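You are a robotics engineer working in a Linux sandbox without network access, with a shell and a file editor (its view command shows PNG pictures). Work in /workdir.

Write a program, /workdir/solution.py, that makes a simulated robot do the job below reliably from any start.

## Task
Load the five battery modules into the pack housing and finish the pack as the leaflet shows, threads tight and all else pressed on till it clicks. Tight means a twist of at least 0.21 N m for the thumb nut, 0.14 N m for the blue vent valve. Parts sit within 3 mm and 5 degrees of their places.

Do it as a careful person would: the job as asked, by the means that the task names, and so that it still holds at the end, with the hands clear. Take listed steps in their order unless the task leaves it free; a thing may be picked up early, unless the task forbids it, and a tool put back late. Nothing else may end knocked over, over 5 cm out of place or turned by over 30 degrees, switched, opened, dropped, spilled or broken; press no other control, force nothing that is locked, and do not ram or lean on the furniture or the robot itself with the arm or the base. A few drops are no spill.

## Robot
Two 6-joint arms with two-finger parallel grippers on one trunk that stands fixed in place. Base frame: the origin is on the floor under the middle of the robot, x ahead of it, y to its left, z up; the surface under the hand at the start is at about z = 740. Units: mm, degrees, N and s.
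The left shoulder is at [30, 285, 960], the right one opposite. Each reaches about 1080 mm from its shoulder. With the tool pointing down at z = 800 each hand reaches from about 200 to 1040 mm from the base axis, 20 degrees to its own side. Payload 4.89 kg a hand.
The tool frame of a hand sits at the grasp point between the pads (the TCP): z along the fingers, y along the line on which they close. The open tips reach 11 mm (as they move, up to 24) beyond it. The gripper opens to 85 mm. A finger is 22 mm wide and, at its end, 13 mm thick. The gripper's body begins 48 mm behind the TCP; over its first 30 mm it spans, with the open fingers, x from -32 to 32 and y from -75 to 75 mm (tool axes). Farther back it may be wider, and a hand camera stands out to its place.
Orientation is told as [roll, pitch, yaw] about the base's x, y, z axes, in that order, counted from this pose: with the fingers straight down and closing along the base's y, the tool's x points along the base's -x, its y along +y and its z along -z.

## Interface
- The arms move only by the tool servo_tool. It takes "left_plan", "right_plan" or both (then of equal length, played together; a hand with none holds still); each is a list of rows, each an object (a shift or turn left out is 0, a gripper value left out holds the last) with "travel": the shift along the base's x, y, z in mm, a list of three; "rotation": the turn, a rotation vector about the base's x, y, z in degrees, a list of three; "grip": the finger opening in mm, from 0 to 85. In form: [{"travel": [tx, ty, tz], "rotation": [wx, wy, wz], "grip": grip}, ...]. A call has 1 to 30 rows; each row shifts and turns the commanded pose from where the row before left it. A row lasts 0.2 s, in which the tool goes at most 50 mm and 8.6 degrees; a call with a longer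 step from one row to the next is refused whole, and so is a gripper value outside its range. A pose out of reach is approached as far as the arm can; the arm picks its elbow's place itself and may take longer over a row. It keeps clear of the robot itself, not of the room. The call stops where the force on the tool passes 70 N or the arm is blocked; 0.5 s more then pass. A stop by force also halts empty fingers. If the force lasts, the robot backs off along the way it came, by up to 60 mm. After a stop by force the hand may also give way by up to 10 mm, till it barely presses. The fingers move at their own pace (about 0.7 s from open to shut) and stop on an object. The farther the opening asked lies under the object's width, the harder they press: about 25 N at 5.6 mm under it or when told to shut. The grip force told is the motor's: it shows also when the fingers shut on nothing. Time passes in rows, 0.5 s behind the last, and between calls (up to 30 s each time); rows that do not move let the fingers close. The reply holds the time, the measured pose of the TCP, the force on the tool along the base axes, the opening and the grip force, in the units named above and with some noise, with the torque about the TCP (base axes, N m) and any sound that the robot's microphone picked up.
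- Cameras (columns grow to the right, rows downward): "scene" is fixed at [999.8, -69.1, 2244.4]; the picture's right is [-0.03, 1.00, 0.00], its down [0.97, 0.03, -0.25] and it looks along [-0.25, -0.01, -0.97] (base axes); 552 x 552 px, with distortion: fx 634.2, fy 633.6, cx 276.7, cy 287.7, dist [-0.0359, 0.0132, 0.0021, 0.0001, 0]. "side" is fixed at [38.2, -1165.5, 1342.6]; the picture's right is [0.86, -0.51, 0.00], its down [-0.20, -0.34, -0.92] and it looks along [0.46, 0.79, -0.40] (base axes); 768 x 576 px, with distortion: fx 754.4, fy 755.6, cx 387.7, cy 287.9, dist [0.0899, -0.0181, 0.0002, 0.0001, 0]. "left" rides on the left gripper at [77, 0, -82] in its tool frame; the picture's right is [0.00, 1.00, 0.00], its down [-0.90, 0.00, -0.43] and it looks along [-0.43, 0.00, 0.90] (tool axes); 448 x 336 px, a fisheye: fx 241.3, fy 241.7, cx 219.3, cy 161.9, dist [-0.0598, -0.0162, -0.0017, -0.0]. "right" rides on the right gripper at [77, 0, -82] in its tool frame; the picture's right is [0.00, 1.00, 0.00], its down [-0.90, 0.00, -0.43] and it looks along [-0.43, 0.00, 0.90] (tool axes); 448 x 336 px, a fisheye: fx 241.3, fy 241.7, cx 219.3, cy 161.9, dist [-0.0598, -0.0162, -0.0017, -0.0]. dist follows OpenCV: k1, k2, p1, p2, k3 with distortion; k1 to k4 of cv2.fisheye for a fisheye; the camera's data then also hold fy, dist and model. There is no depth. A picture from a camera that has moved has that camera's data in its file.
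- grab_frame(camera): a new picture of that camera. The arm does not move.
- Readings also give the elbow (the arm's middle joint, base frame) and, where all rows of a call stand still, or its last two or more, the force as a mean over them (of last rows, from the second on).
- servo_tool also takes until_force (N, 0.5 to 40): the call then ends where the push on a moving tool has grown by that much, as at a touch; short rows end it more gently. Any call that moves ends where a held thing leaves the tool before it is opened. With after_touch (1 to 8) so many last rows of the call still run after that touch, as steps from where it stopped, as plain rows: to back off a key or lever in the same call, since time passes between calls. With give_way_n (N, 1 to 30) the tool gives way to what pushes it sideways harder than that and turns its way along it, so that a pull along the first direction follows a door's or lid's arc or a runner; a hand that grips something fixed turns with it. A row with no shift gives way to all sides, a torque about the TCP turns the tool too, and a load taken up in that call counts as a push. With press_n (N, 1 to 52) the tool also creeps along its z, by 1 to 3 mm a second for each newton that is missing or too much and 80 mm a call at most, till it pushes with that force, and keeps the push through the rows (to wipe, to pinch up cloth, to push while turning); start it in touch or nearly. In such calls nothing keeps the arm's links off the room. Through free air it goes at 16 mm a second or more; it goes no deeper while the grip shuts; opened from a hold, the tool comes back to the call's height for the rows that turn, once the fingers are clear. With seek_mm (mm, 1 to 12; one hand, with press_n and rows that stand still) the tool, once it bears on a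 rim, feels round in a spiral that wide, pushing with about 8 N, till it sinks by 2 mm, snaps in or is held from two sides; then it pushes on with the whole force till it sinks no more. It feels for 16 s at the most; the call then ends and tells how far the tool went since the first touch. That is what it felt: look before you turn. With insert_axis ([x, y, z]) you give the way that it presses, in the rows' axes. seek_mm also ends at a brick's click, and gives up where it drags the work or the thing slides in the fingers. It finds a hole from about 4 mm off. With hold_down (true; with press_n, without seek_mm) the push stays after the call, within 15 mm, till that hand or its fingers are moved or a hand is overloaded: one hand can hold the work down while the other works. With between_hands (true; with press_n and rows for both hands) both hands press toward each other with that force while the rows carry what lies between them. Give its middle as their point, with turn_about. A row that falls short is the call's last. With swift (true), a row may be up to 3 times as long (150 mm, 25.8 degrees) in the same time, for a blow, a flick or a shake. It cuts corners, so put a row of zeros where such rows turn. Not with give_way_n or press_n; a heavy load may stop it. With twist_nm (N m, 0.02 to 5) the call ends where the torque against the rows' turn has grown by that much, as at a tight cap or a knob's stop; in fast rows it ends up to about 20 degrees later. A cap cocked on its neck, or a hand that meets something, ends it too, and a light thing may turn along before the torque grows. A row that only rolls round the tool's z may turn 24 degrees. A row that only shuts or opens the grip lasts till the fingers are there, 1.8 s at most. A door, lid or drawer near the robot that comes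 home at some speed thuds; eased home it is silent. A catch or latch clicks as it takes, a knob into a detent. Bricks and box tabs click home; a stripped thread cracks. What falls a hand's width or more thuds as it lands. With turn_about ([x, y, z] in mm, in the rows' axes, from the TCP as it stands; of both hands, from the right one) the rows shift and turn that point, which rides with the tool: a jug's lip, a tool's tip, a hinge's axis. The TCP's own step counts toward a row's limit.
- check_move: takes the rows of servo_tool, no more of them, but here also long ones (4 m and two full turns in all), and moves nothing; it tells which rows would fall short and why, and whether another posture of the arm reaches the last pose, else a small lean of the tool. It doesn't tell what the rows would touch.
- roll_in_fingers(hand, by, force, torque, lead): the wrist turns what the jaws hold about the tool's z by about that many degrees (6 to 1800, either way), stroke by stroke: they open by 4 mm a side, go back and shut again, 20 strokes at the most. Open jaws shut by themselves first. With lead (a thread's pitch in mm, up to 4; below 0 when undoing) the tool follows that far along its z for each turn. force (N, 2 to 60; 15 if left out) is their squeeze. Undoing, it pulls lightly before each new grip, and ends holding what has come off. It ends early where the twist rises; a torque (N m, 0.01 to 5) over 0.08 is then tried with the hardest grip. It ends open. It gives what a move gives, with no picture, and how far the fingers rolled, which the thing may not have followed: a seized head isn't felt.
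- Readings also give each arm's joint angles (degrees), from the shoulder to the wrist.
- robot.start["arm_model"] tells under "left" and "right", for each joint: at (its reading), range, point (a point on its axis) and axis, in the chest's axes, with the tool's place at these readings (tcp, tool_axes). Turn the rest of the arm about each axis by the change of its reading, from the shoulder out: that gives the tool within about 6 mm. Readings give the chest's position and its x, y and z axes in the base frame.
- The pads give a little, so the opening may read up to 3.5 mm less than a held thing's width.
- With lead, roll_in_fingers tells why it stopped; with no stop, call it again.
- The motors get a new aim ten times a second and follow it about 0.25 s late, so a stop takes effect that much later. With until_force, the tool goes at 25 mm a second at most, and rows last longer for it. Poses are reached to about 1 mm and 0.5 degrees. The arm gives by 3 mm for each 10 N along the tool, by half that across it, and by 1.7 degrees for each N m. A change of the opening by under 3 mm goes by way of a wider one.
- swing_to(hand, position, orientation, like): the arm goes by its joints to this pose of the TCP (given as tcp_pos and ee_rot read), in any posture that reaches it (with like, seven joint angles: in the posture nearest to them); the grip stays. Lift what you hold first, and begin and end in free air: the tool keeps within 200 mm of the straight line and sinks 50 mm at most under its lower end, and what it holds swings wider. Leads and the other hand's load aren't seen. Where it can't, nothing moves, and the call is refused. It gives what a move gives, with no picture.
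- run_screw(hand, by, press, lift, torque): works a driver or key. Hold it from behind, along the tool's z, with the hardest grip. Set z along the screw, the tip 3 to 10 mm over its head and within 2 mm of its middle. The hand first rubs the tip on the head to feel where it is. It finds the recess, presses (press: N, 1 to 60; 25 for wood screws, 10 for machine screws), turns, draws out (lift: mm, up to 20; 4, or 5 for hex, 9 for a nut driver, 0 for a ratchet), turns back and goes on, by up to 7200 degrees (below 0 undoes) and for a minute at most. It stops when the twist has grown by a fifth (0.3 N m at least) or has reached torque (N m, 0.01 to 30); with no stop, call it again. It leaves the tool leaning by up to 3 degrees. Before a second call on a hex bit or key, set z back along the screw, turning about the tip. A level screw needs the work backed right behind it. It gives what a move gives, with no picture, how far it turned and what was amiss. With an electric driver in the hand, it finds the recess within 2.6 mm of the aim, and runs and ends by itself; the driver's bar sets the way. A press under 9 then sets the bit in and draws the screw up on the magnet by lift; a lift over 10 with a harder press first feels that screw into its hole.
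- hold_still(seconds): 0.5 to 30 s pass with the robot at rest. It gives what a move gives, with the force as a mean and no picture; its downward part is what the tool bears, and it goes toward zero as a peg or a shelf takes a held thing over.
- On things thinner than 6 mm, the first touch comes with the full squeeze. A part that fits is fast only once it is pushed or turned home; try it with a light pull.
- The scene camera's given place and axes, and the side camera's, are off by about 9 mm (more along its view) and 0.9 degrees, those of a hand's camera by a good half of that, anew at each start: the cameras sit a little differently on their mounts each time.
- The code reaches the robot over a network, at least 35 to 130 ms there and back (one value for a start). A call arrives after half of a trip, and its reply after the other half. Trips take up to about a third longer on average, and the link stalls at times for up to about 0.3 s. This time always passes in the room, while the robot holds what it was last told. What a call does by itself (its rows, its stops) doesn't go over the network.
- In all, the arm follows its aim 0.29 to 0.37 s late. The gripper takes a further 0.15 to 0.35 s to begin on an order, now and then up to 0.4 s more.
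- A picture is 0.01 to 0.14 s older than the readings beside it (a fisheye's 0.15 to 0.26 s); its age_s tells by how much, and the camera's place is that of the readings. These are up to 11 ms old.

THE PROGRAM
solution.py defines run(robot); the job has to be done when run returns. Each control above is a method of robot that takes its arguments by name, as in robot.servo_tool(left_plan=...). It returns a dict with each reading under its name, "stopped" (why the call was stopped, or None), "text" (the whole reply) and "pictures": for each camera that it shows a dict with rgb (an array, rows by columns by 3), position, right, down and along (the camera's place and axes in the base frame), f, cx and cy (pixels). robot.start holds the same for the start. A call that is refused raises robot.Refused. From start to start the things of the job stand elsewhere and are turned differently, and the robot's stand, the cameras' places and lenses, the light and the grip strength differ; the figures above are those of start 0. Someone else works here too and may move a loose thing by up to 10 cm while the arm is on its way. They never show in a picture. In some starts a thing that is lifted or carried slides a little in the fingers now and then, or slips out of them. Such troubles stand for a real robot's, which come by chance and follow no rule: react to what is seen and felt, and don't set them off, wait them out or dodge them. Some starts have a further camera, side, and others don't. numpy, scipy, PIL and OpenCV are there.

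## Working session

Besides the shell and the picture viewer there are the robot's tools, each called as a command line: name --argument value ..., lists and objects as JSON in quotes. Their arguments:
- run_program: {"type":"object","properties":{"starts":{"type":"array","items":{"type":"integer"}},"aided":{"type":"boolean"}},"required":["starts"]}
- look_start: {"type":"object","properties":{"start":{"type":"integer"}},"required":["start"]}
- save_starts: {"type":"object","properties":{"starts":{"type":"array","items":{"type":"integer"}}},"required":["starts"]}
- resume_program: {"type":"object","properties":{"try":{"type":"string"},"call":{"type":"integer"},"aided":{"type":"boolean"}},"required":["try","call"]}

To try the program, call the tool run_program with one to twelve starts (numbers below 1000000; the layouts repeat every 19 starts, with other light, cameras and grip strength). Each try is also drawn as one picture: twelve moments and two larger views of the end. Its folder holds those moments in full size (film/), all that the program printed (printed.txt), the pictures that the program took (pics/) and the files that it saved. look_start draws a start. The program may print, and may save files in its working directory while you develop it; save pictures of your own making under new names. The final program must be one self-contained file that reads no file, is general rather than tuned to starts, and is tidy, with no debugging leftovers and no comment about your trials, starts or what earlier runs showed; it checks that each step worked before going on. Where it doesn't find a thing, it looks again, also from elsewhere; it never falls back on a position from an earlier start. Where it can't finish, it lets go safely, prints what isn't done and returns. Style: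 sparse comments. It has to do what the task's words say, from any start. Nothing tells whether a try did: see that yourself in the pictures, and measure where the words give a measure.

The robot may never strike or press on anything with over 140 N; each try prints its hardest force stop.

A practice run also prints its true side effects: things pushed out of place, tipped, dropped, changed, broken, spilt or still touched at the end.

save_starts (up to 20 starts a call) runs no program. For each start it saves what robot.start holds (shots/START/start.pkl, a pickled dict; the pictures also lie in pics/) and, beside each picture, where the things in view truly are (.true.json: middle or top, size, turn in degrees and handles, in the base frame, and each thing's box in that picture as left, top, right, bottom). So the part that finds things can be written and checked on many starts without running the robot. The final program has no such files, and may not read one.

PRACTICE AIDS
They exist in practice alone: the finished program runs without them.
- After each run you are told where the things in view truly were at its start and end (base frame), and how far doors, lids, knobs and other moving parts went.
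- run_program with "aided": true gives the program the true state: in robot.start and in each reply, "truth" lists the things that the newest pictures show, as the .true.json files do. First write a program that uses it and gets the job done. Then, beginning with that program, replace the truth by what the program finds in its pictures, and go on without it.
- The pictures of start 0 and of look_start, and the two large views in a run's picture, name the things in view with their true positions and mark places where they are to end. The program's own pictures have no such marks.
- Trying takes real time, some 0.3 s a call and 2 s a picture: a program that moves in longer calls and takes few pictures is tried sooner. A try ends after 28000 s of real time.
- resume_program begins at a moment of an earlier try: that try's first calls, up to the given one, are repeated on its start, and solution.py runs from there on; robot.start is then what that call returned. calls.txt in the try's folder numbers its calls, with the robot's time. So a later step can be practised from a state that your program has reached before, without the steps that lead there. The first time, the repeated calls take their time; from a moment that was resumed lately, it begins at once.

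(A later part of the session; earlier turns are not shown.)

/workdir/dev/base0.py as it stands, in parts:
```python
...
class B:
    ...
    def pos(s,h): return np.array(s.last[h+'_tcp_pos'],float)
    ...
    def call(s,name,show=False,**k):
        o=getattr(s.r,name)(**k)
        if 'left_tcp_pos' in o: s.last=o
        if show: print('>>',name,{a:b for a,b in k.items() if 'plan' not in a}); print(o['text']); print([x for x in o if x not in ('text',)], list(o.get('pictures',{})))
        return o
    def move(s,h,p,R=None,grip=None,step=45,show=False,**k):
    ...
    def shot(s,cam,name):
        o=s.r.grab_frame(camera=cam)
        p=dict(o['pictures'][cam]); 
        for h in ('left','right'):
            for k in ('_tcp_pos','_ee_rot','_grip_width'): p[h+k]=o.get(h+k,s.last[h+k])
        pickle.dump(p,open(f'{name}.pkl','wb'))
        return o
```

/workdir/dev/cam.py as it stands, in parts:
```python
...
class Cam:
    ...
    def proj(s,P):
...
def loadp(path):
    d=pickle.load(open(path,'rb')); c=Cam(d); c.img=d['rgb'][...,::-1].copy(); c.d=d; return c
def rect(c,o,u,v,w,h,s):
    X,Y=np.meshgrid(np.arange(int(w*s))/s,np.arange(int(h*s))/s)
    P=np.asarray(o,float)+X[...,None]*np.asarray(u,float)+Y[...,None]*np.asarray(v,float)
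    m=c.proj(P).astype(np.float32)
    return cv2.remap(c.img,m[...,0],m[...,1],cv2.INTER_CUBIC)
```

View /workdir/pics/a.png

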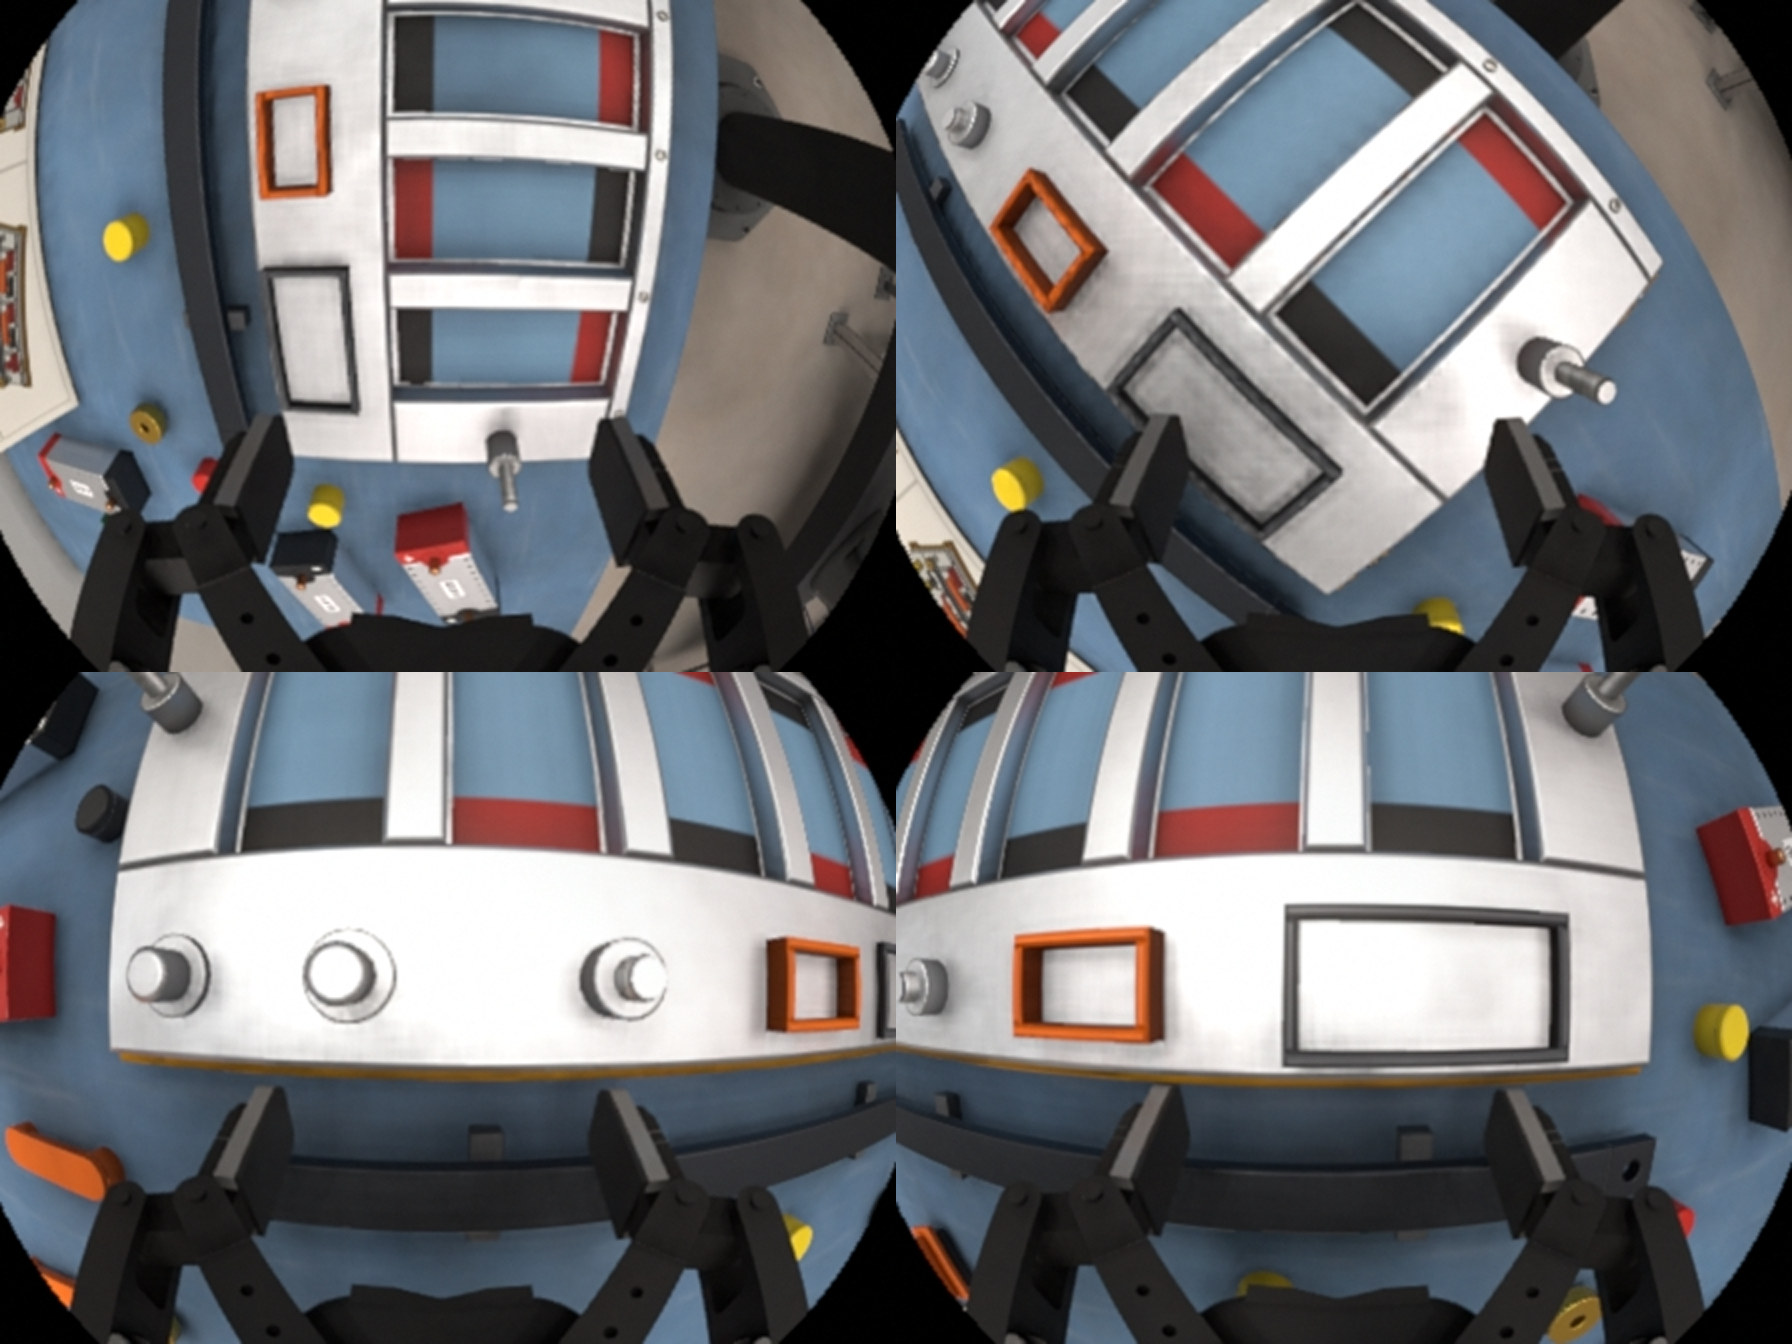

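```bash
cd /workdir/dev; cat >> cam.py <<'E'
def grid(im,x0,y0,s,step=20):
    im=im.copy(); h,w=im.shape[:2]
    for x in range(int(np.ceil(x0/step)*step),int(x0+h/s),step):
        r=int(round((x-x0)*s)); cv2.line(im,(0,r),(12,r),(0,255,0),1); cv2.putText(im,str(x),(14,r+4),0,0.4,(0,255,0),1)
    for y in range(int(np.ceil(y0/step)*step),int(y0+w/s),step):
        r=int(round((y-y0)*s)); cv2.line(im,(r,0),(r,12),(0,255,0),1); cv2.putText(im,str(y),(r-12,24),0,0.4,(0,255,0),1)
    return im
E
python3 - <<'E'
from cam import *
from scipy.optimize import least_squares
from scipy.spatial.transform import Rotation as Rot
L=lambda n:loadp(f'../runs/003_start0/{n}.pkl')
out=[]
for n in ('cal_right_0','cal_right_3'):
    c=L(n)
    out.append(grid(rect(c,[510,-250,760],[0,1,0],[1,0,0],500,240,3),510,-250,3))
cv2.imwrite('../pics/a.png',np.vstack(out))
R0=np.diag([-1.,1,-1])
for h in ('left','right'):
  for k in range(0,12,2):
    c=L(f'cal_{h}_{k}'); R=Rot.from_euler('xyz',c.d[h+'_ee_rot'],degrees=True).as_matrix()@R0
    print(h,k,(R.T@(c.p-c.d[h+'_tcp_pos'])).round(2),Rot.from_matrix(R.T@c.R).as_rotvec(degrees=True).round(2),c.d['age_s'])
E
```

```text
left 0 [ 76.36  -0.32 -81.23] [-20.11 -20.    88.47] 0.208
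left 2 [ 76.42  -0.51 -81.27] [-20.08 -20.06  88.43] 0.233
left 4 [ 76.74   0.48 -81.37] [-19.98 -19.94  88.49] 0.223
left 6 [ 76.2    0.22 -81.26] [-20.1  -19.92  88.43] 0.216
left 8 [ 76.67  -0.35 -81.7 ] [-20.03 -20.    88.42] 0.232
left 10 [ 77.5    0.19 -81.23] [-19.95 -20.03  88.43] 0.21
right 0 [ 77.5  -0.2 -82.1] [-20.08 -20.01  88.41] 0.227
right 2 [ 77.9  -0.4 -81.8] [-20.06 -19.99  88.41] 0.222
right 4 [ 76.4   -0.84 -81.73] [-20.01 -19.84  88.42] 0.209
right 6 [ 77.35  -0.68 -81.75] [-20.11 -19.94  88.4 ] 0.222
right 8 [ 77.58   0.12 -81.7 ] [-20.1  -20.04  88.43] 0.224
right 10 [ 76.08   0.1  -82.14] [-19.92 -19.94  88.48] 0.208
```

View /workdir/pics/a.png

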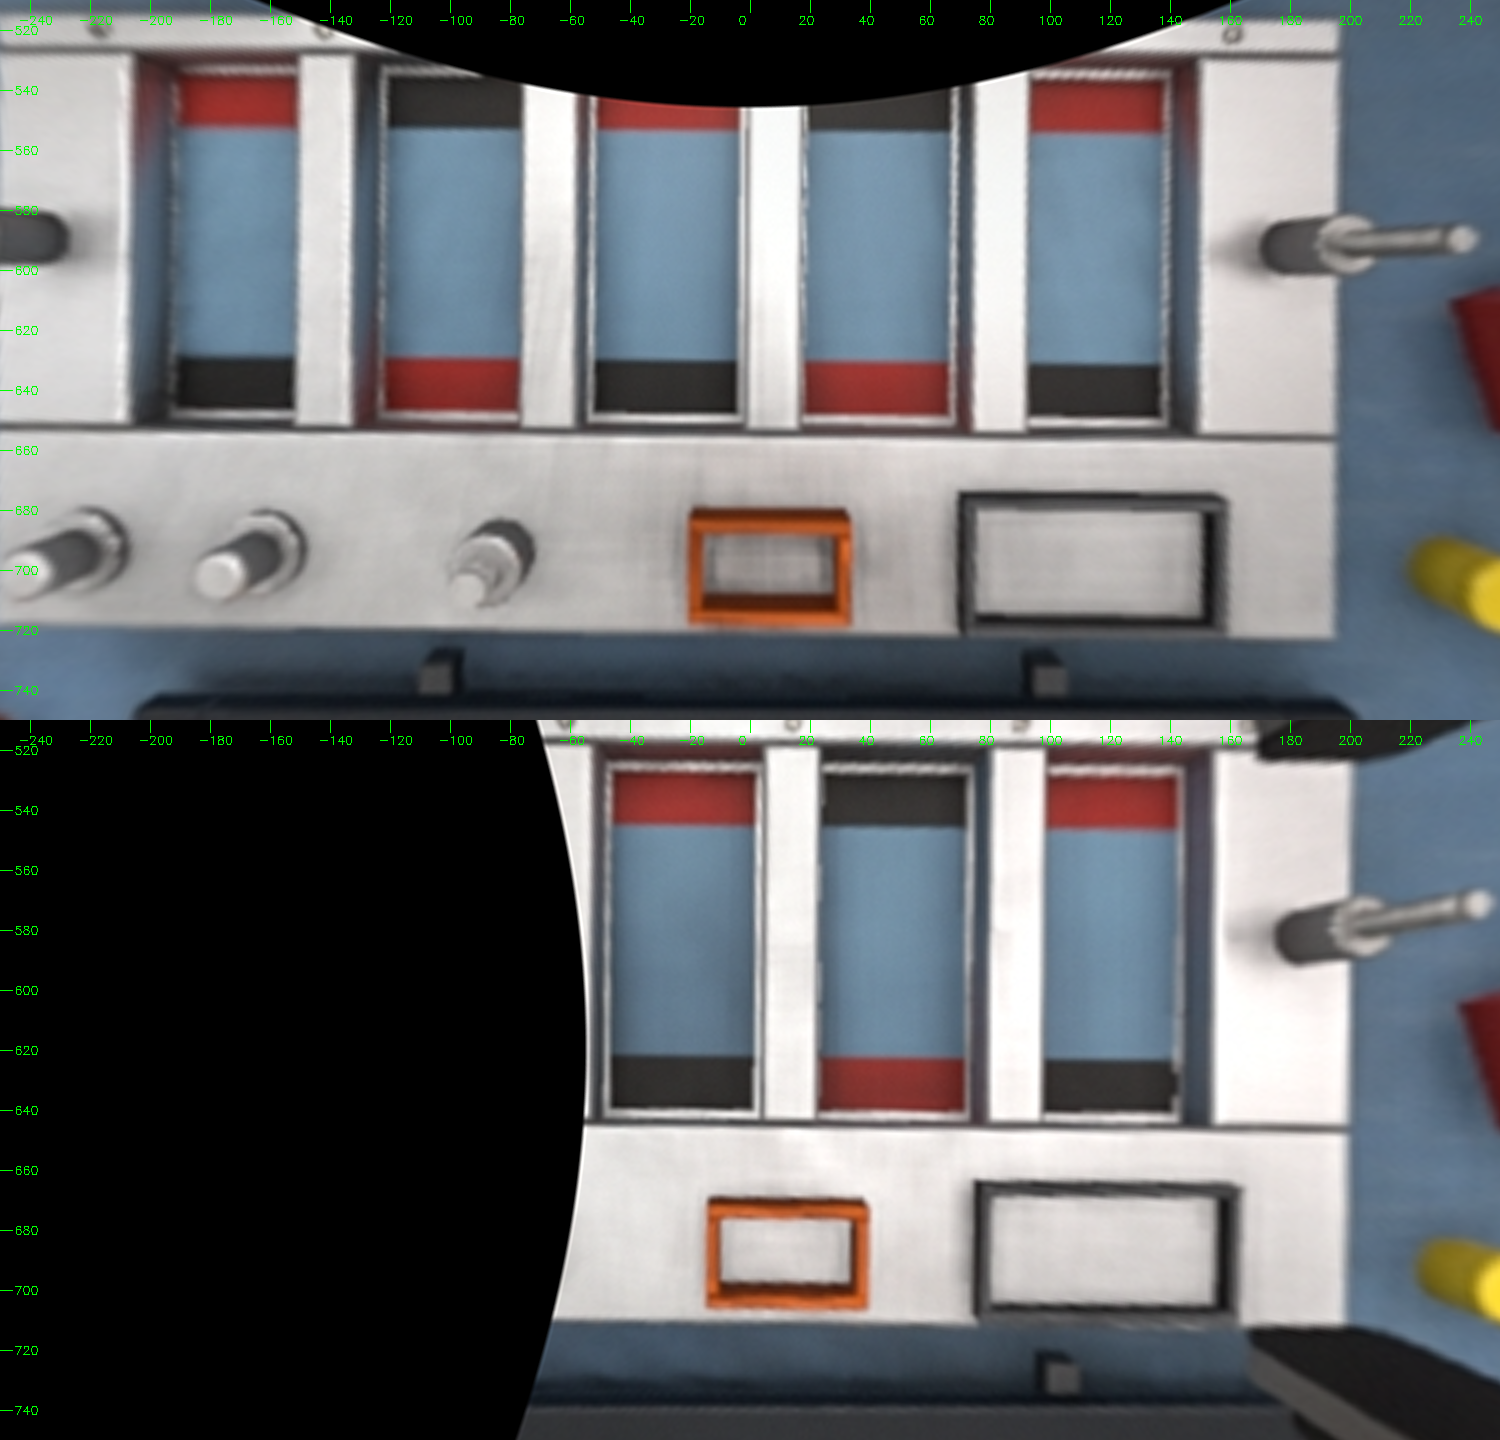

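```bash
cd /workdir/dev; cat > geo.py <<'E'
from cam import *
from scipy.spatial.transform import Rotation as Rot
import copy
R0=np.diag([-1.,1,-1])
def rot(r,p,y): return Rot.from_euler('xyz',[r,p,y],degrees=True).as_matrix()
def rv(w): return Rot.from_rotvec(np.radians(w)).as_matrix()
NOM=np.array([[0,-0.9023,-0.4311],[1,0,0],[0,-0.4311,0.9023]]); u,_,v=np.linalg.svd(NOM); NOM=u@v
def corrected(c,x,mode='cam'):
    k=copy.copy(c)
    if mode=='tcp':
        R=rot(*c.d[c.h+'_ee_rot'])@R0; p=np.array(c.d[c.h+'_tcp_pos'])+R@[77,0,-82]; Rc=R@NOM
    else: p,Rc=c.p,c.R
    k.p=p+Rc@NOM.T@x[:3]; k.R=Rc@rv(x[3:6])
    return k
def seg(a,b,n,side,w,m=0):
    a=np.array(a,float); b=np.array(b,float); t=(np.arange(n)+.5)/n
    d=(b-a)/np.linalg.norm(b-a); a=a+m*d; b=b-m*d
    return np.c_[a+t[:,None]*(b-a),np.tile(d,(n,1)),np.tile(side,(n,1)),np.tile(w,(n,1))]
def hidden(o,P,boxes):
    d=P-o; h=np.zeros(len(P),bool)
    for lo,hi in boxes:
        t0=(np.array(lo)-o)/d; t1=(np.array(hi)-o)/d
        a=np.minimum(t0,t1).max(1); b=np.maximum(t0,t1).min(1)
        h|=(a<b)&(a<0.995)&(b>0)
    return h
def measure(c,P,T,S,W,span):
    uv=c.proj(P); t=c.proj(P+T*.2)-uv; t/=np.linalg.norm(t,axis=1,keepdims=True)
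    n=np.c_[-t[:,1],t[:,0]]; n*=np.sign(((c.proj(P+S*.2)-uv)*n).sum(1))[:,None]
    s=np.arange(-span-1,span+1.01,.5); im=c.img[...,::-1].astype(np.float32); pr=0
    for k in (-1,0,1):
        g=(uv[:,None]+s[None,:,None]*n[:,None]+k*t[:,None]).astype(np.float32)
        pr=pr+(cv2.remap(im,g[...,0],g[...,1],cv2.INTER_CUBIC)*W[:,None]).sum(2)/3
    g=pr[:,2:]-pr[:,:-2]; s=s[1:-1]
    i=np.argmax((g*np.exp(-.5*(s/span)**2))[:,1:-1],1)+1; r=np.arange(len(P))
    a,b,d=g[r,i-1],g[r,i],g[r,i+1]
    off=s[i]+.25*(a-d)/np.minimum(a-2*b+d,-1e-6)
    ok=(b>8)&(b>=a)&(b>=d)
    return uv,n,off,ok
def free(c,uv):
    x,y=uv.T
    return (x>8)&(x<440)&(y>4)&(np.hypot(x-c.cx,y-c.cy)<222)&((y<200)|((y<290)&(x>155)&(x<285)))
E
cat > cal1.py <<'E'
from geo import *
import sys
mode=sys.argv[1]
views=[]
for h in ('left','right'):
    for k in range(12):
        c=loadp(f'../runs/003_start0/cal_{h}_{k}.pkl'); c.h=h; views.append(c)
par=dict(hx=586,hy=-21,hyaw=-0.5,zf=756,zt=772,pitch=72,a=39,b=57,w=24,L=216,far=126,bw=27.5,bl=61,dx=0,dy=0,dz=0,dyaw=0)
for h in 'lr':
    for i in range(6): par[f'{h}{i}']=0
par['r0']=-6; par['r1']=5
par['l0']=0;par['l1']=0
RED=np.array([1,-.5,-.5]); LUM=np.ones(3)/3; BR=np.array([-1,0,1.])
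def model(p):
    E=[]; G=[]
    def add(g,e): E.append(e); G.extend([g]*len(e))
    for i in range(5):
        y=(i-2)*p['pitch']
        for s in (-1,1):
            red=(s<0)==(i%2==0)
            add('a',seg([s*p['a'],y-22,p['zf']],[s*p['a'],y+22,p['zf']],10,[s,0,0],RED if red else -LUM))
            add('b',seg([s*p['b'],y-20,p['zf']],[s*p['b'],y+20,p['zf']],6,[s,0,0],-RED if red else LUM))
            if red:
              for t in (-1,1): add('w',seg([s*42,y+t*p['w'],p['zf']],[s*54,y+t*p['w'],p['zf']],4,[0,t,0],-RED))
            add('bw',seg([-50,y+s*p['bw'],p['zt']],[50,y+s*p['bw'],p['zt']],12,[0,s,0],LUM))
    for s in (-1,1): add('L',seg([-55,s*p['L'],p['zt']],[115,s*p['L'],p['zt']],25,[0,s,0],-LUM))
    add('far',seg([p['far'],-205,p['zt']],[p['far'],205,p['zt']],50,[1,0,0],-LUM))
    return np.vstack(E),np.array(G)
def pose(p,c):
    r=c.h=='right'
    return rot(0,0,p['hyaw']+r*p['dyaw']),np.array([p['hx']+r*p['dx'],p['hy']+r*p['dy'],r*p['dz']])
def cam(p,c): return corrected(c,np.array([p[f'{c.h[0]}{i}'] for i in range(6)],float),mode)
def solve(keys,spans,groups=None):
  for span in spans:
    E,G=model(par); obs=[]
    boxes=[([-61,(i-2.5)*72-9.5,750],[61,(i-2.5)*72+9.5,par['zt']-.3]) for i in range(6)]+[([60,-216,750],[120,216,par['zt']-.3]),([-75,-216,750],[-60,216,par['zt']-.3])]
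    for c in views:
        k=cam(par,c); R,t=pose(par,c); P=E[:,:3]@R.T+t; o=R.T@(k.p-t)
        m=free(k,k.proj(P))&(((P-k.p)@k.R[:,2])>30)&~(hidden(o,E[:,:3],boxes)&(E[:,2]<par['zt']-1))
        m&=~((G=='bw')&(((o-E[:,:3])*E[:,6:9]).sum(1)<30))
        if groups: m&=np.isin(G,groups)
        idx=np.where(m)[0]
        uv,n,off,ok=measure(k,P[idx],E[idx,3:6]@R.T,E[idx,6:9]@R.T,E[idx,9:],span)
        obs.append((c,idx[ok],(uv+n*off[:,None])[ok],n[ok]))
    def res(p):
        E,_=model(p); out=[]
        for c,idx,q,n in obs:
            R,t=pose(p,c); out.append(((cam(p,c).proj(E[idx,:3]@R.T+t)-q)*n).sum(1))
        return np.concatenate(out)
    r=res(par); J=np.array([(res({**par,k:par[k]+1e-3})-r)/1e-3 for k in keys]).T
    d=np.zeros(len(keys))
    for it in range(15):
        e=r+J@d; w=1/(1+(e/(span*.15))**2)
        d=-np.linalg.solve(J.T@(J*w[:,None])+1e-3*np.eye(len(keys)),J.T@(w*r))
    for k,x in zip(keys,d): par[k]+=x
    e=r+J@d
    print(span,len(e),'mad',np.median(abs(e)).round(3))
  g=np.concatenate([G[o[1]] for o in obs]); v=np.concatenate([[i]*len(o[1]) for i,o in enumerate(obs)])
  print({k:(int((g==k).sum()),float(np.median(abs(e[g==k])).round(2))) for k in set(g)})
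  print([float(np.median(abs(e[v==i])).round(2)) for i in range(len(obs))])
  print({k:round(float(x),2) for k,x in par.items()})
cams=[f'{h}{i}' for h in 'lr' for i in range(6)]
solve(['hx','hy','hyaw','zf','a']+cams,[14,10,7],['a','L','far'])
solve(['hx','hy','hyaw','zf','a','zt','L','far']+cams,[6,4],['a','L','far'])
solve(list(par),[4,3,2,2])
pickle.dump(par,open(f'par_{mode}.pkl','wb'))
E
python3 cal1.py cam; python3 cal1.py tcp
```

```text
14 2566 mad 0.819
10 2999 mad 0.51
7 2947 mad 0.424
{np.str_('L'): (595, 0.7), np.str_('far'): (646, 1.35), np.str_('a'): (1706, 0.28)}
[0.5, 0.22, 0.49, 1.03, 0.85, 0.11, 0.31, 0.29, 0.47, 1.16, 1.29, 0.17, 0.52, 0.62, 0.16, 0.29, 0.15, 0.3, 0.17, 0.48, 0.25, 0.67, 0.41, 0.4]
{'hx': 584.79, 'hy': -30.39, 'hyaw': 0.02, 'zf': 761.21, 'zt': 772.0, 'pitch': 72.0, 'a': 39.14, 'b': 57.0, 'w': 24.0, 'L': 216.0, 'far': 126.0, 'bw': 27.5, 'bl': 61.0, 'dx': 0.0, 'dy': 0.0, 'dz': 0.0, 'dyaw': 0.0, 'l0': -0.81, 'l1': 2.5, 'l2': 5.17, 'l3': -0.04, 'l4': -0.09, 'l5': 0.45, 'r0': 6.15, 'r1': -0.38, 'r2': -5.75, 'r3': 0.02, 'r4': -0.1, 'r5': -0.57}
6 2886 mad 0.236
4 2780 mad 0.197
{np.str_('L'): (576, 0.15), np.str_('far'): (637, 0.29), np.str_('a'): (1567, 0.18)}
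[0.1, 0.21, 0.2, 1.03, 0.44, 0.18, 0.32, 0.15, 0.22, 0.11, 1.59, 0.08, 0.08, 0.25, 0.31, 0.3, 0.23, 0.19, 0.09, 0.14, 0.15, 0.18, 0.4, 0.11]
{'hx': 584.79, 'hy': -30.01, 'hyaw': -0.01, 'zf': 762.53, 'zt': 779.07, 'pitch': 72.0, 'a': 39.35, 'b': 57.0, 'w': 24.0, 'L': 212.91, 'far': 123.27, 'bw': 27.5, 'bl': 61.0, 'dx': 0.0, 'dy': 0.0, 'dz': 0.0, 'dyaw': 0.0, 'l0': -0.65, 'l1': 2.73, 'l2': 2.9, 'l3': 0.03, 'l4': -0.2, 'l5': 0.4, 'r0': 6.62, 'r1': -0.41, 'r2': -8.24, 'r3': 0.02, 'r4': -0.11, 'r5': -0.56}
4 4548 mad 0.155
3 4550 mad 0.14
2 4258 mad 0.124
2 4265 mad 0.124
{np.str_('b'): (664, 0.22), np.str_('L'): (535, 0.11), np.str_('far'): (606, 0.16), np.str_('a'): (1522, 0.09), np.str_('bw'): (569, 0.15), np.str_('w'): (369, 0.16)}
[0.11, 0.14, 0.15, 0.08, 0.15, 0.15, 0.13, 0.11, 0.32, 0.13, 0.11, 0.11, 0.09, 0.14, 0.22, 0.11, 0.1, 0.11, 0.14, 0.11, 0.13, 0.18, 0.11, 0.12]
{'hx': 585.72, 'hy': -30.09, 'hyaw': 0.04, 'zf': 762.32, 'zt': 778.34, 'pitch': 71.97, 'a': 39.36, 'b': 57.48, 'w': 24.46, 'L': 213.46, 'far': 123.41, 'bw': 28.27, 'bl': 61.0, 'dx': -1.2, 'dy': -0.03, 'dz': 0.41, 'dyaw': -0.07, 'l0': -1.75, 'l1': 3.08, 'l2': 2.78, 'l3': 0.1, 'l4': -0.21, 'l5': 0.33, 'r0': 7.16, 'r1': -0.49, 'r2': -8.41, 'r3': -0.05, 'r4': -0.11, 'r5': -0.54}
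14 2503 mad 0.734
10 2986 mad 0.408
7 2951 mad 0.332
{np.str_('L'): (595, 0.76), np.str_('far'): (642, 1.75), np.str_('a'): (1714, 0.21)}
[0.35, 0.34, 0.33, 0.13, 0.38, 0.17, 0.28, 0.29, 0.3, 1.14, 0.48, 0.17, 0.46, 0.44, 0.27, 0.31, 0.41, 0.14, 0.11, 0.35, 0.59, 0.73, 0.28, 0.4]
{'hx': 584.88, 'hy': -30.17, 'hyaw': 0.06, 'zf': 761.04, 'zt': 772.0, 'pitch': 72.0, 'a': 39.2, 'b': 57.0, 'w': 24.0, 'L': 216.0, 'far': 126.0, 'bw': 27.5, 'bl': 61.0, 'dx': 0.0, 'dy': 0.0, 'dz': 0.0, 'dyaw': 0.0, 'l0': -2.09, 'l1': 2.94, 'l2': 5.75, 'l3': 0.12, 'l4': -0.17, 'l5': 0.41, 'r0': 7.1, 'r1': -0.29, 'r2': -5.57, 'r3': -0.11, 'r4': -0.1, 'r5': -0.59}
6 2915 mad 0.143
4 2837 mad 0.13
{np.str_('L'): (580, 0.13), np.str_('far'): (655, 0.16), np.str_('a'): (1602, 0.12)}
[0.18, 0.13, 0.17, 0.28, 0.12, 0.07, 0.18, 0.1, 0.15, 0.13, 0.16, 0.07, 0.1, 0.09, 0.14, 0.11, 0.11, 0.13, 0.08, 0.1, 0.25, 0.12, 0.11, 0.2]
{'hx': 584.94, 'hy': -29.86, 'hyaw': 0.01, 'zf': 762.27, 'zt': 778.59, 'pitch': 72.0, 'a': 39.39, 'b': 57.0, 'w': 24.0, 'L': 213.33, 'far': 123.42, 'bw': 27.5, 'bl': 61.0, 'dx': 0.0, 'dy': 0.0, 'dz': 0.0, 'dyaw': 0.0, 'l0': -2.01, 'l1': 3.05, 'l2': 3.44, 'l3': 0.18, 'l4': -0.22, 'l5': 0.41, 'r0': 7.17, 'r1': -0.52, 'r2': -7.9, 'r3': -0.04, 'r4': -0.08, 'r5': -0.54}
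4 4662 mad 0.158
3 4521 mad 0.147
2 4211 mad 0.132
2 4227 mad 0.133
{np.str_('L'): (540, 0.1), np.str_('w'): (355, 0.16), np.str_('a'): (1461, 0.1), np.str_('far'): (612, 0.15), np.str_('b'): (675, 0.22), np.str_('bw'): (584, 0.17)}
[0.14, 0.12, 0.21, 0.22, 0.15, 0.1, 0.18, 0.11, 0.18, 0.09, 0.15, 0.1, 0.12, 0.1, 0.11, 0.12, 0.12, 0.13, 0.13, 0.1, 0.2, 0.13, 0.1, 0.19]
{'hx': 584.96, 'hy': -29.92, 'hyaw': 0.03, 'zf': 762.02, 'zt': 778.06, 'pitch': 72.04, 'a': 39.39, 'b': 57.53, 'w': 24.43, 'L': 213.54, 'far': 123.46, 'bw': 28.31, 'bl': 61.0, 'dx': 0.0, 'dy': -0.02, 'dz': 0.38, 'dyaw': -0.02, 'l0': -2.08, 'l1': 3.07, 'l2': 3.71, 'l3': 0.19, 'l4': -0.22, 'l5': 0.39, 'r0': 7.23, 'r1': -0.49, 'r2': -8.05, 'r3': -0.04, 'r4': -0.08, 'r5': -0.55}
```

```bash
cd /workdir && cat dev/base0.py > solution.py; cat >> solution.py <<'E'
def run(robot):
    b=B(robot)
    def view(h,name,c,yaw,tilt,dist):
        R=rot(0,0,yaw)@rot(0,tilt,0); T=R@R0
        cam=np.array(c,float)-T@np.array([-0.431,0,0.902])*dist
        p=cam-T@np.array([77,0,-82.])
        q=b.pos(h); 
        z=max(q[2],p[2],880)
        b.move(h,[q[0],q[1],z]); b.move(h,[p[0],p[1],z],R); b.move(h,p,R,until_force=None) if False else b.move(h,p,R)
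        b.call('servo_tool',**{h+'_plan':[{}]})
        b.shot(h,name); print(name,b.pos(h),p)
    b.move('left',[450,550,1050])
    h='right'
    for n,c,vs in [('mod',[681,-380,770],[(0,25,175),(90,0,170),(0,-30,170),(70,-30,180)]),
                   ('link',[774,-323,755],[(0,25,150),(90,0,150),(90,-30,170)]),
                   ('linkb',[595,-512,755],[(-90,-35,150)]),
                   ('valve',[700,-493,755],[(0,25,150),(0,-30,150),(-90,-30,150)]),
                   ('nut',[864,-280,755],[(0,25,150),(0,-30,160)]),
                   ('plug',[860,-158,760],[(0,25,160),(-70,0,160),(-70,-30,170),(20,-30,190)]),
                   ('stud',[585,-228,810],[(0,25,150),(0,-30,150),(90,-30,150)]),
                   ('port',[680,-185,790],[(0,-30,150),(90,-30,170)]),
                   ('vent',[680,-50,790],[(0,-30,150)]),
                   ('bar',[757,-200,760],[(0,25,150),(90,-20,170)]),
                   ]:
        for k,(yaw,tilt,d) in enumerate(vs): view(h,f'{n}{k}',c,yaw,tilt,d)
    b.move(h,b.pos(h)+[0,0,150]); b.move(h,[450,-550,1050],rot(0,0,0))
    h='left'
    for n,c,vs in [('ctl',[945,362,760],[(0,25,160),(0,-30,170),(80,0,170),(-100,-25,170)]),
                   ('red',[797,241,755],[(0,25,150),(0,-30,160)]),
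                   ('yel',[813,50,755],[(0,25,150),(-80,-30,160)]),
                   ('sock',[680,60,785],[(0,-30,160),(-90,-30,190)]),
                   ('studl',[585,168,810],[(0,25,150),(0,-30,150)]),
                   ]:
        for k,(yaw,tilt,d) in enumerate(vs): view(h,f'{n}{k}',c,yaw,tilt,d)
    b.move(h,b.pos(h)+[0,0,150]); b.move(h,[450,550,1050],rot(0,0,0))
    b.shot('scene','scene')
E
```

```text
(no output)
```

run_program --starts '[0]'

```text
start 0: the program ran to its end; ended at 222 s after 191 calls; force stops 0; side effects: none; picture: runs/004_start0/film.png
truly, at the start (base frame, mm): small battery module middle [608.0, 323.0, 766.0], turned 19.0 degrees; small battery module middle [941.0, 261.0, 766.0], turned 90.0 degrees; small battery module middle [714.0, 360.0, 766.0], turned -163.0 degrees; small battery module middle [529.0, -403.0, 766.0], turned 3.0 degrees; small battery module middle [681.0, -380.0, 766.0], turned -175.0 degrees; black clamp bar middle [757.0, -3.0, 757.0], turned -89.0 degrees; thumb nut middle [837.0, 191.0, 749.0], turned 87.0 degrees; thumb nut middle [864.0, -280.0, 749.0], turned 38.0 degrees; orange busbar link middle [595.0, -512.0, 750.0], turned 4.0 degrees; orange busbar link middle [774.0, -323.0, 750.0], turned 90.0 degrees; orange busbar link middle [942.0, -354.0, 750.0], turned 105.0 degrees; orange busbar link middle [883.0, -381.0, 750.0], turned 101.0 degrees; red pole cover middle [797.0, 241.0, 751.0], turned 113.0 degrees; black pole cover middle [608.0, -286.0, 751.0], turned -19.0 degrees; yellow coolant cap middle [702.0, 257.0, 751.0], turned 168.0 degrees; yellow coolant cap middle [813.0, 50.0, 751.0], turned 19.0 degrees
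truly, at the end (base frame, mm): small battery module middle [608.0, 323.0, 766.0], turned 19.0 degrees; small battery module middle [941.0, 261.0, 766.0], turned 90.0 degrees; small battery module middle [714.0, 360.0, 766.0], turned -163.0 degrees; small battery module middle [529.0, -403.0, 766.0], turned 3.0 degrees; small battery module middle [681.0, -380.0, 766.0], turned -175.0 degrees; black clamp bar middle [757.0, -3.0, 757.0], turned -89.0 degrees; thumb nut middle [837.0, 191.0, 749.0], turned 87.0 degrees; thumb nut middle [864.0, -280.0, 749.0], turned 38.0 degrees; orange busbar link middle [595.0, -512.0, 750.0], turned 4.0 degrees; orange busbar link middle [774.0, -323.0, 750.0], turned 90.0 degrees; orange busbar link middle [942.0, -354.0, 750.0], turned 105.0 degrees; orange busbar link middle [883.0, -381.0, 750.0], turned 101.0 degrees; red pole cover middle [797.0, 241.0, 751.0], turned 113.0 degrees; black pole cover middle [608.0, -286.0, 751.0], turned -19.0 degrees; yellow coolant cap middle [702.0, 257.0, 751.0], turned 168.0 degrees; yellow coolant cap middle [813.0, 50.0, 751.0], turned 19.0 degrees
80.3 -376.9  842.2] [ 681.   -376.27  841.34]
mod2 [ 647.9 -379.9  833.6] [ 648.56027476 -380.          833.64725231]
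mod3 [ 666.7 -419.   839.1] [ 667.08583572 -418.22885216  839.30380145]
link0 [ 808.7 -322.7  797.8] [ 807.71845452 -323.          798.08686952]
link1 [ 771.6 -309.5  808.8] [ 774.   -310.65  808.3 ]
link2 [ 774.  -354.7  818.1] [ 774.         -355.43972524  818.64725231]
linkb0 [ 595.4 -491.8  805.7] [ 595.         -491.54490369  805.74447295]
valve0 [ 733.7 -492.5  796.6] [ 733.71845452 -493.          798.08686952]
valve1 [ 683.9 -493.1  806.3] [ 684.04541374 -493.          807.33415402]
valve2 [ 699.5 -477.7  805.4] [ 700.         -477.04541374  807.33415402]
nut0 [ 872.7 -303.2  875.2] [ 897.71845452 -280.          798.08686952]
nut1 [ 838.7 -281.2  813.9] [ 839.80284425 -280.          812.99070316]
plug0 [ 880.4 -184.2  876.9] [ 893.62428468 -158.          813.08325046]
plug1 [ 863.6 -166.3  822.7] [ 862.74984195 -165.55512867  822.32      ]
plug2 [ 848.5 -127.6  823.5] [ 848.90496052 -127.51662957  823.64725231]
plug3 [ 813.4 -174.2  834.3] [ 814.02566612 -174.73328907  834.96035059]
stud0 [ 617.5 -227.1  853.1] [ 618.71845452 -228.          853.08686952]
stud1 [ 568.9 -227.6  862.2] [ 569.04541374 -228.          862.33415402]
stud2 [ 585.1 -242.8  863.1] [ 585.         -243.95458626  862.33415402]
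port0 [ 662.2 -184.4  843.6] [ 664.04541374 -185.          842.33415402]
port1 [ 679.1 -216.9  854.6] [ 680.         -217.43972524  853.64725231]
vent0 [664.5 -49.1 840.8] [664.04541374 -50.         842.33415402]
bar0 [ 790.4 -200.4  804.3] [ 790.71845452 -200.          803.08686952]
bar1 [ 756.5 -219.8  828.3] [ 757.         -220.89466355  828.3134067 ]
ctl0 [ 834.   413.6 1040.6] [978.62428468 362.         813.08325046]
ctl1 [913.3 360.8 824.4] [912.56027476 362.         823.64725231]
ctl2 [945.6 365.3 830.9] [945.6477077  365.67333292 831.34      ]
ctl3 [948.8 389.6 826.5] [949.64839827 388.36237659 826.23236364]
red0 [830.4 242.4 798.6] [830.71845452 241.         798.08686952]
red1 [772.5 241.7 811.1] [772.80284425 241.         812.99070316]
yel0 [833.3  82.5 875.6] [846.71845452  50.         798.08686952]
yel1 [811.2  73.4 812.1] [808.798208    73.82954659 812.99070316]
sock0 [655.5  59.9 844.9] [655.80284425  60.         842.99070316]
sock1 [679.3 109.2 859.8] [680.         108.92486422 859.96035059]
studl0 [618.7 168.6 853.3] [618.71845452 168.         853.08686952]
studl1 [569.5 168.  863.1] [569.04541374 168.         862.33415402]
```

```bash
cd /workdir/dev; cat >> geo.py <<'E'
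CAL={'left':np.array([-2.08,3.07,3.71,.19,-.22,.39]),'right':np.array([7.23,-.49,-8.05,-.04,-.08,-.55])}
def V(run,n):
    import glob
    c=loadp(glob.glob(f'/workdir/runs/{run:03d}_*/{n}.pkl')[0])
    c.h=min(('left','right'),key=lambda h:np.linalg.norm(c.p-c.d[h+'_tcp_pos']))
    return corrected(c,CAL[c.h],'tcp')
def crop(c,P,r=60,s=3.5):
    u=c.proj(np.array(P,float)); M=np.array([[s,0,(r-u[0])*s],[0,s,(r-u[1])*s]])
    return cv2.warpAffine(c.img,M,(int(2*r*s),int(2*r*s)),flags=cv2.INTER_CUBIC),M
def tile(ims,n):
    ims=list(ims)
    while len(ims)%n: ims.append(np.zeros_like(ims[0]))
    return np.vstack([np.hstack(ims[i:i+n]) for i in range(0,len(ims),n)])
E
python3 - <<'E'
from geo import *
def G(l):
    out=[]
    for n,P,r in l:
        im,_=crop(V(4,n),P,r,190/r); cv2.putText(im,n,(3,15),0,.6,(0,255,0),1); out.append(cv2.resize(im,(380,380)))
    return out
l=[(f'mod{k}',[681,-380,770],110) for k in range(4)]+[(f'link{k}',[774,-323,750],85) for k in range(3)]+[('linkb0',[595,-512,750],85)]+[(f'plug{k}',[860,-158,760],65) for k in (1,2,3)]+[('nut1',[864,-280,750],40)]+[(f'ctl{k}',[945,362,755],75) for k in (1,2,3)]+[('valve1',[700,-493,750],40)]
cv2.imwrite('../pics/a.png',tile(G(l),4))
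l=[(f'stud{k}',[585,-228,808],65) for k in range(3)]+[('port0',[680,-185,788],75),('vent0',[680,-95,788],45),('vent0',[680,-5,785],55),('sock0',[680,95,785],85),('sock1',[680,60,785],110),('bar0',[757,-200,760],50),('bar1',[757,-160,760],90),('red1',[797,241,750],40),('yel1',[813,50,750],40)]
cv2.imwrite('../pics/b.png',tile(G(l),4))
E
```

```text
(no output)
```

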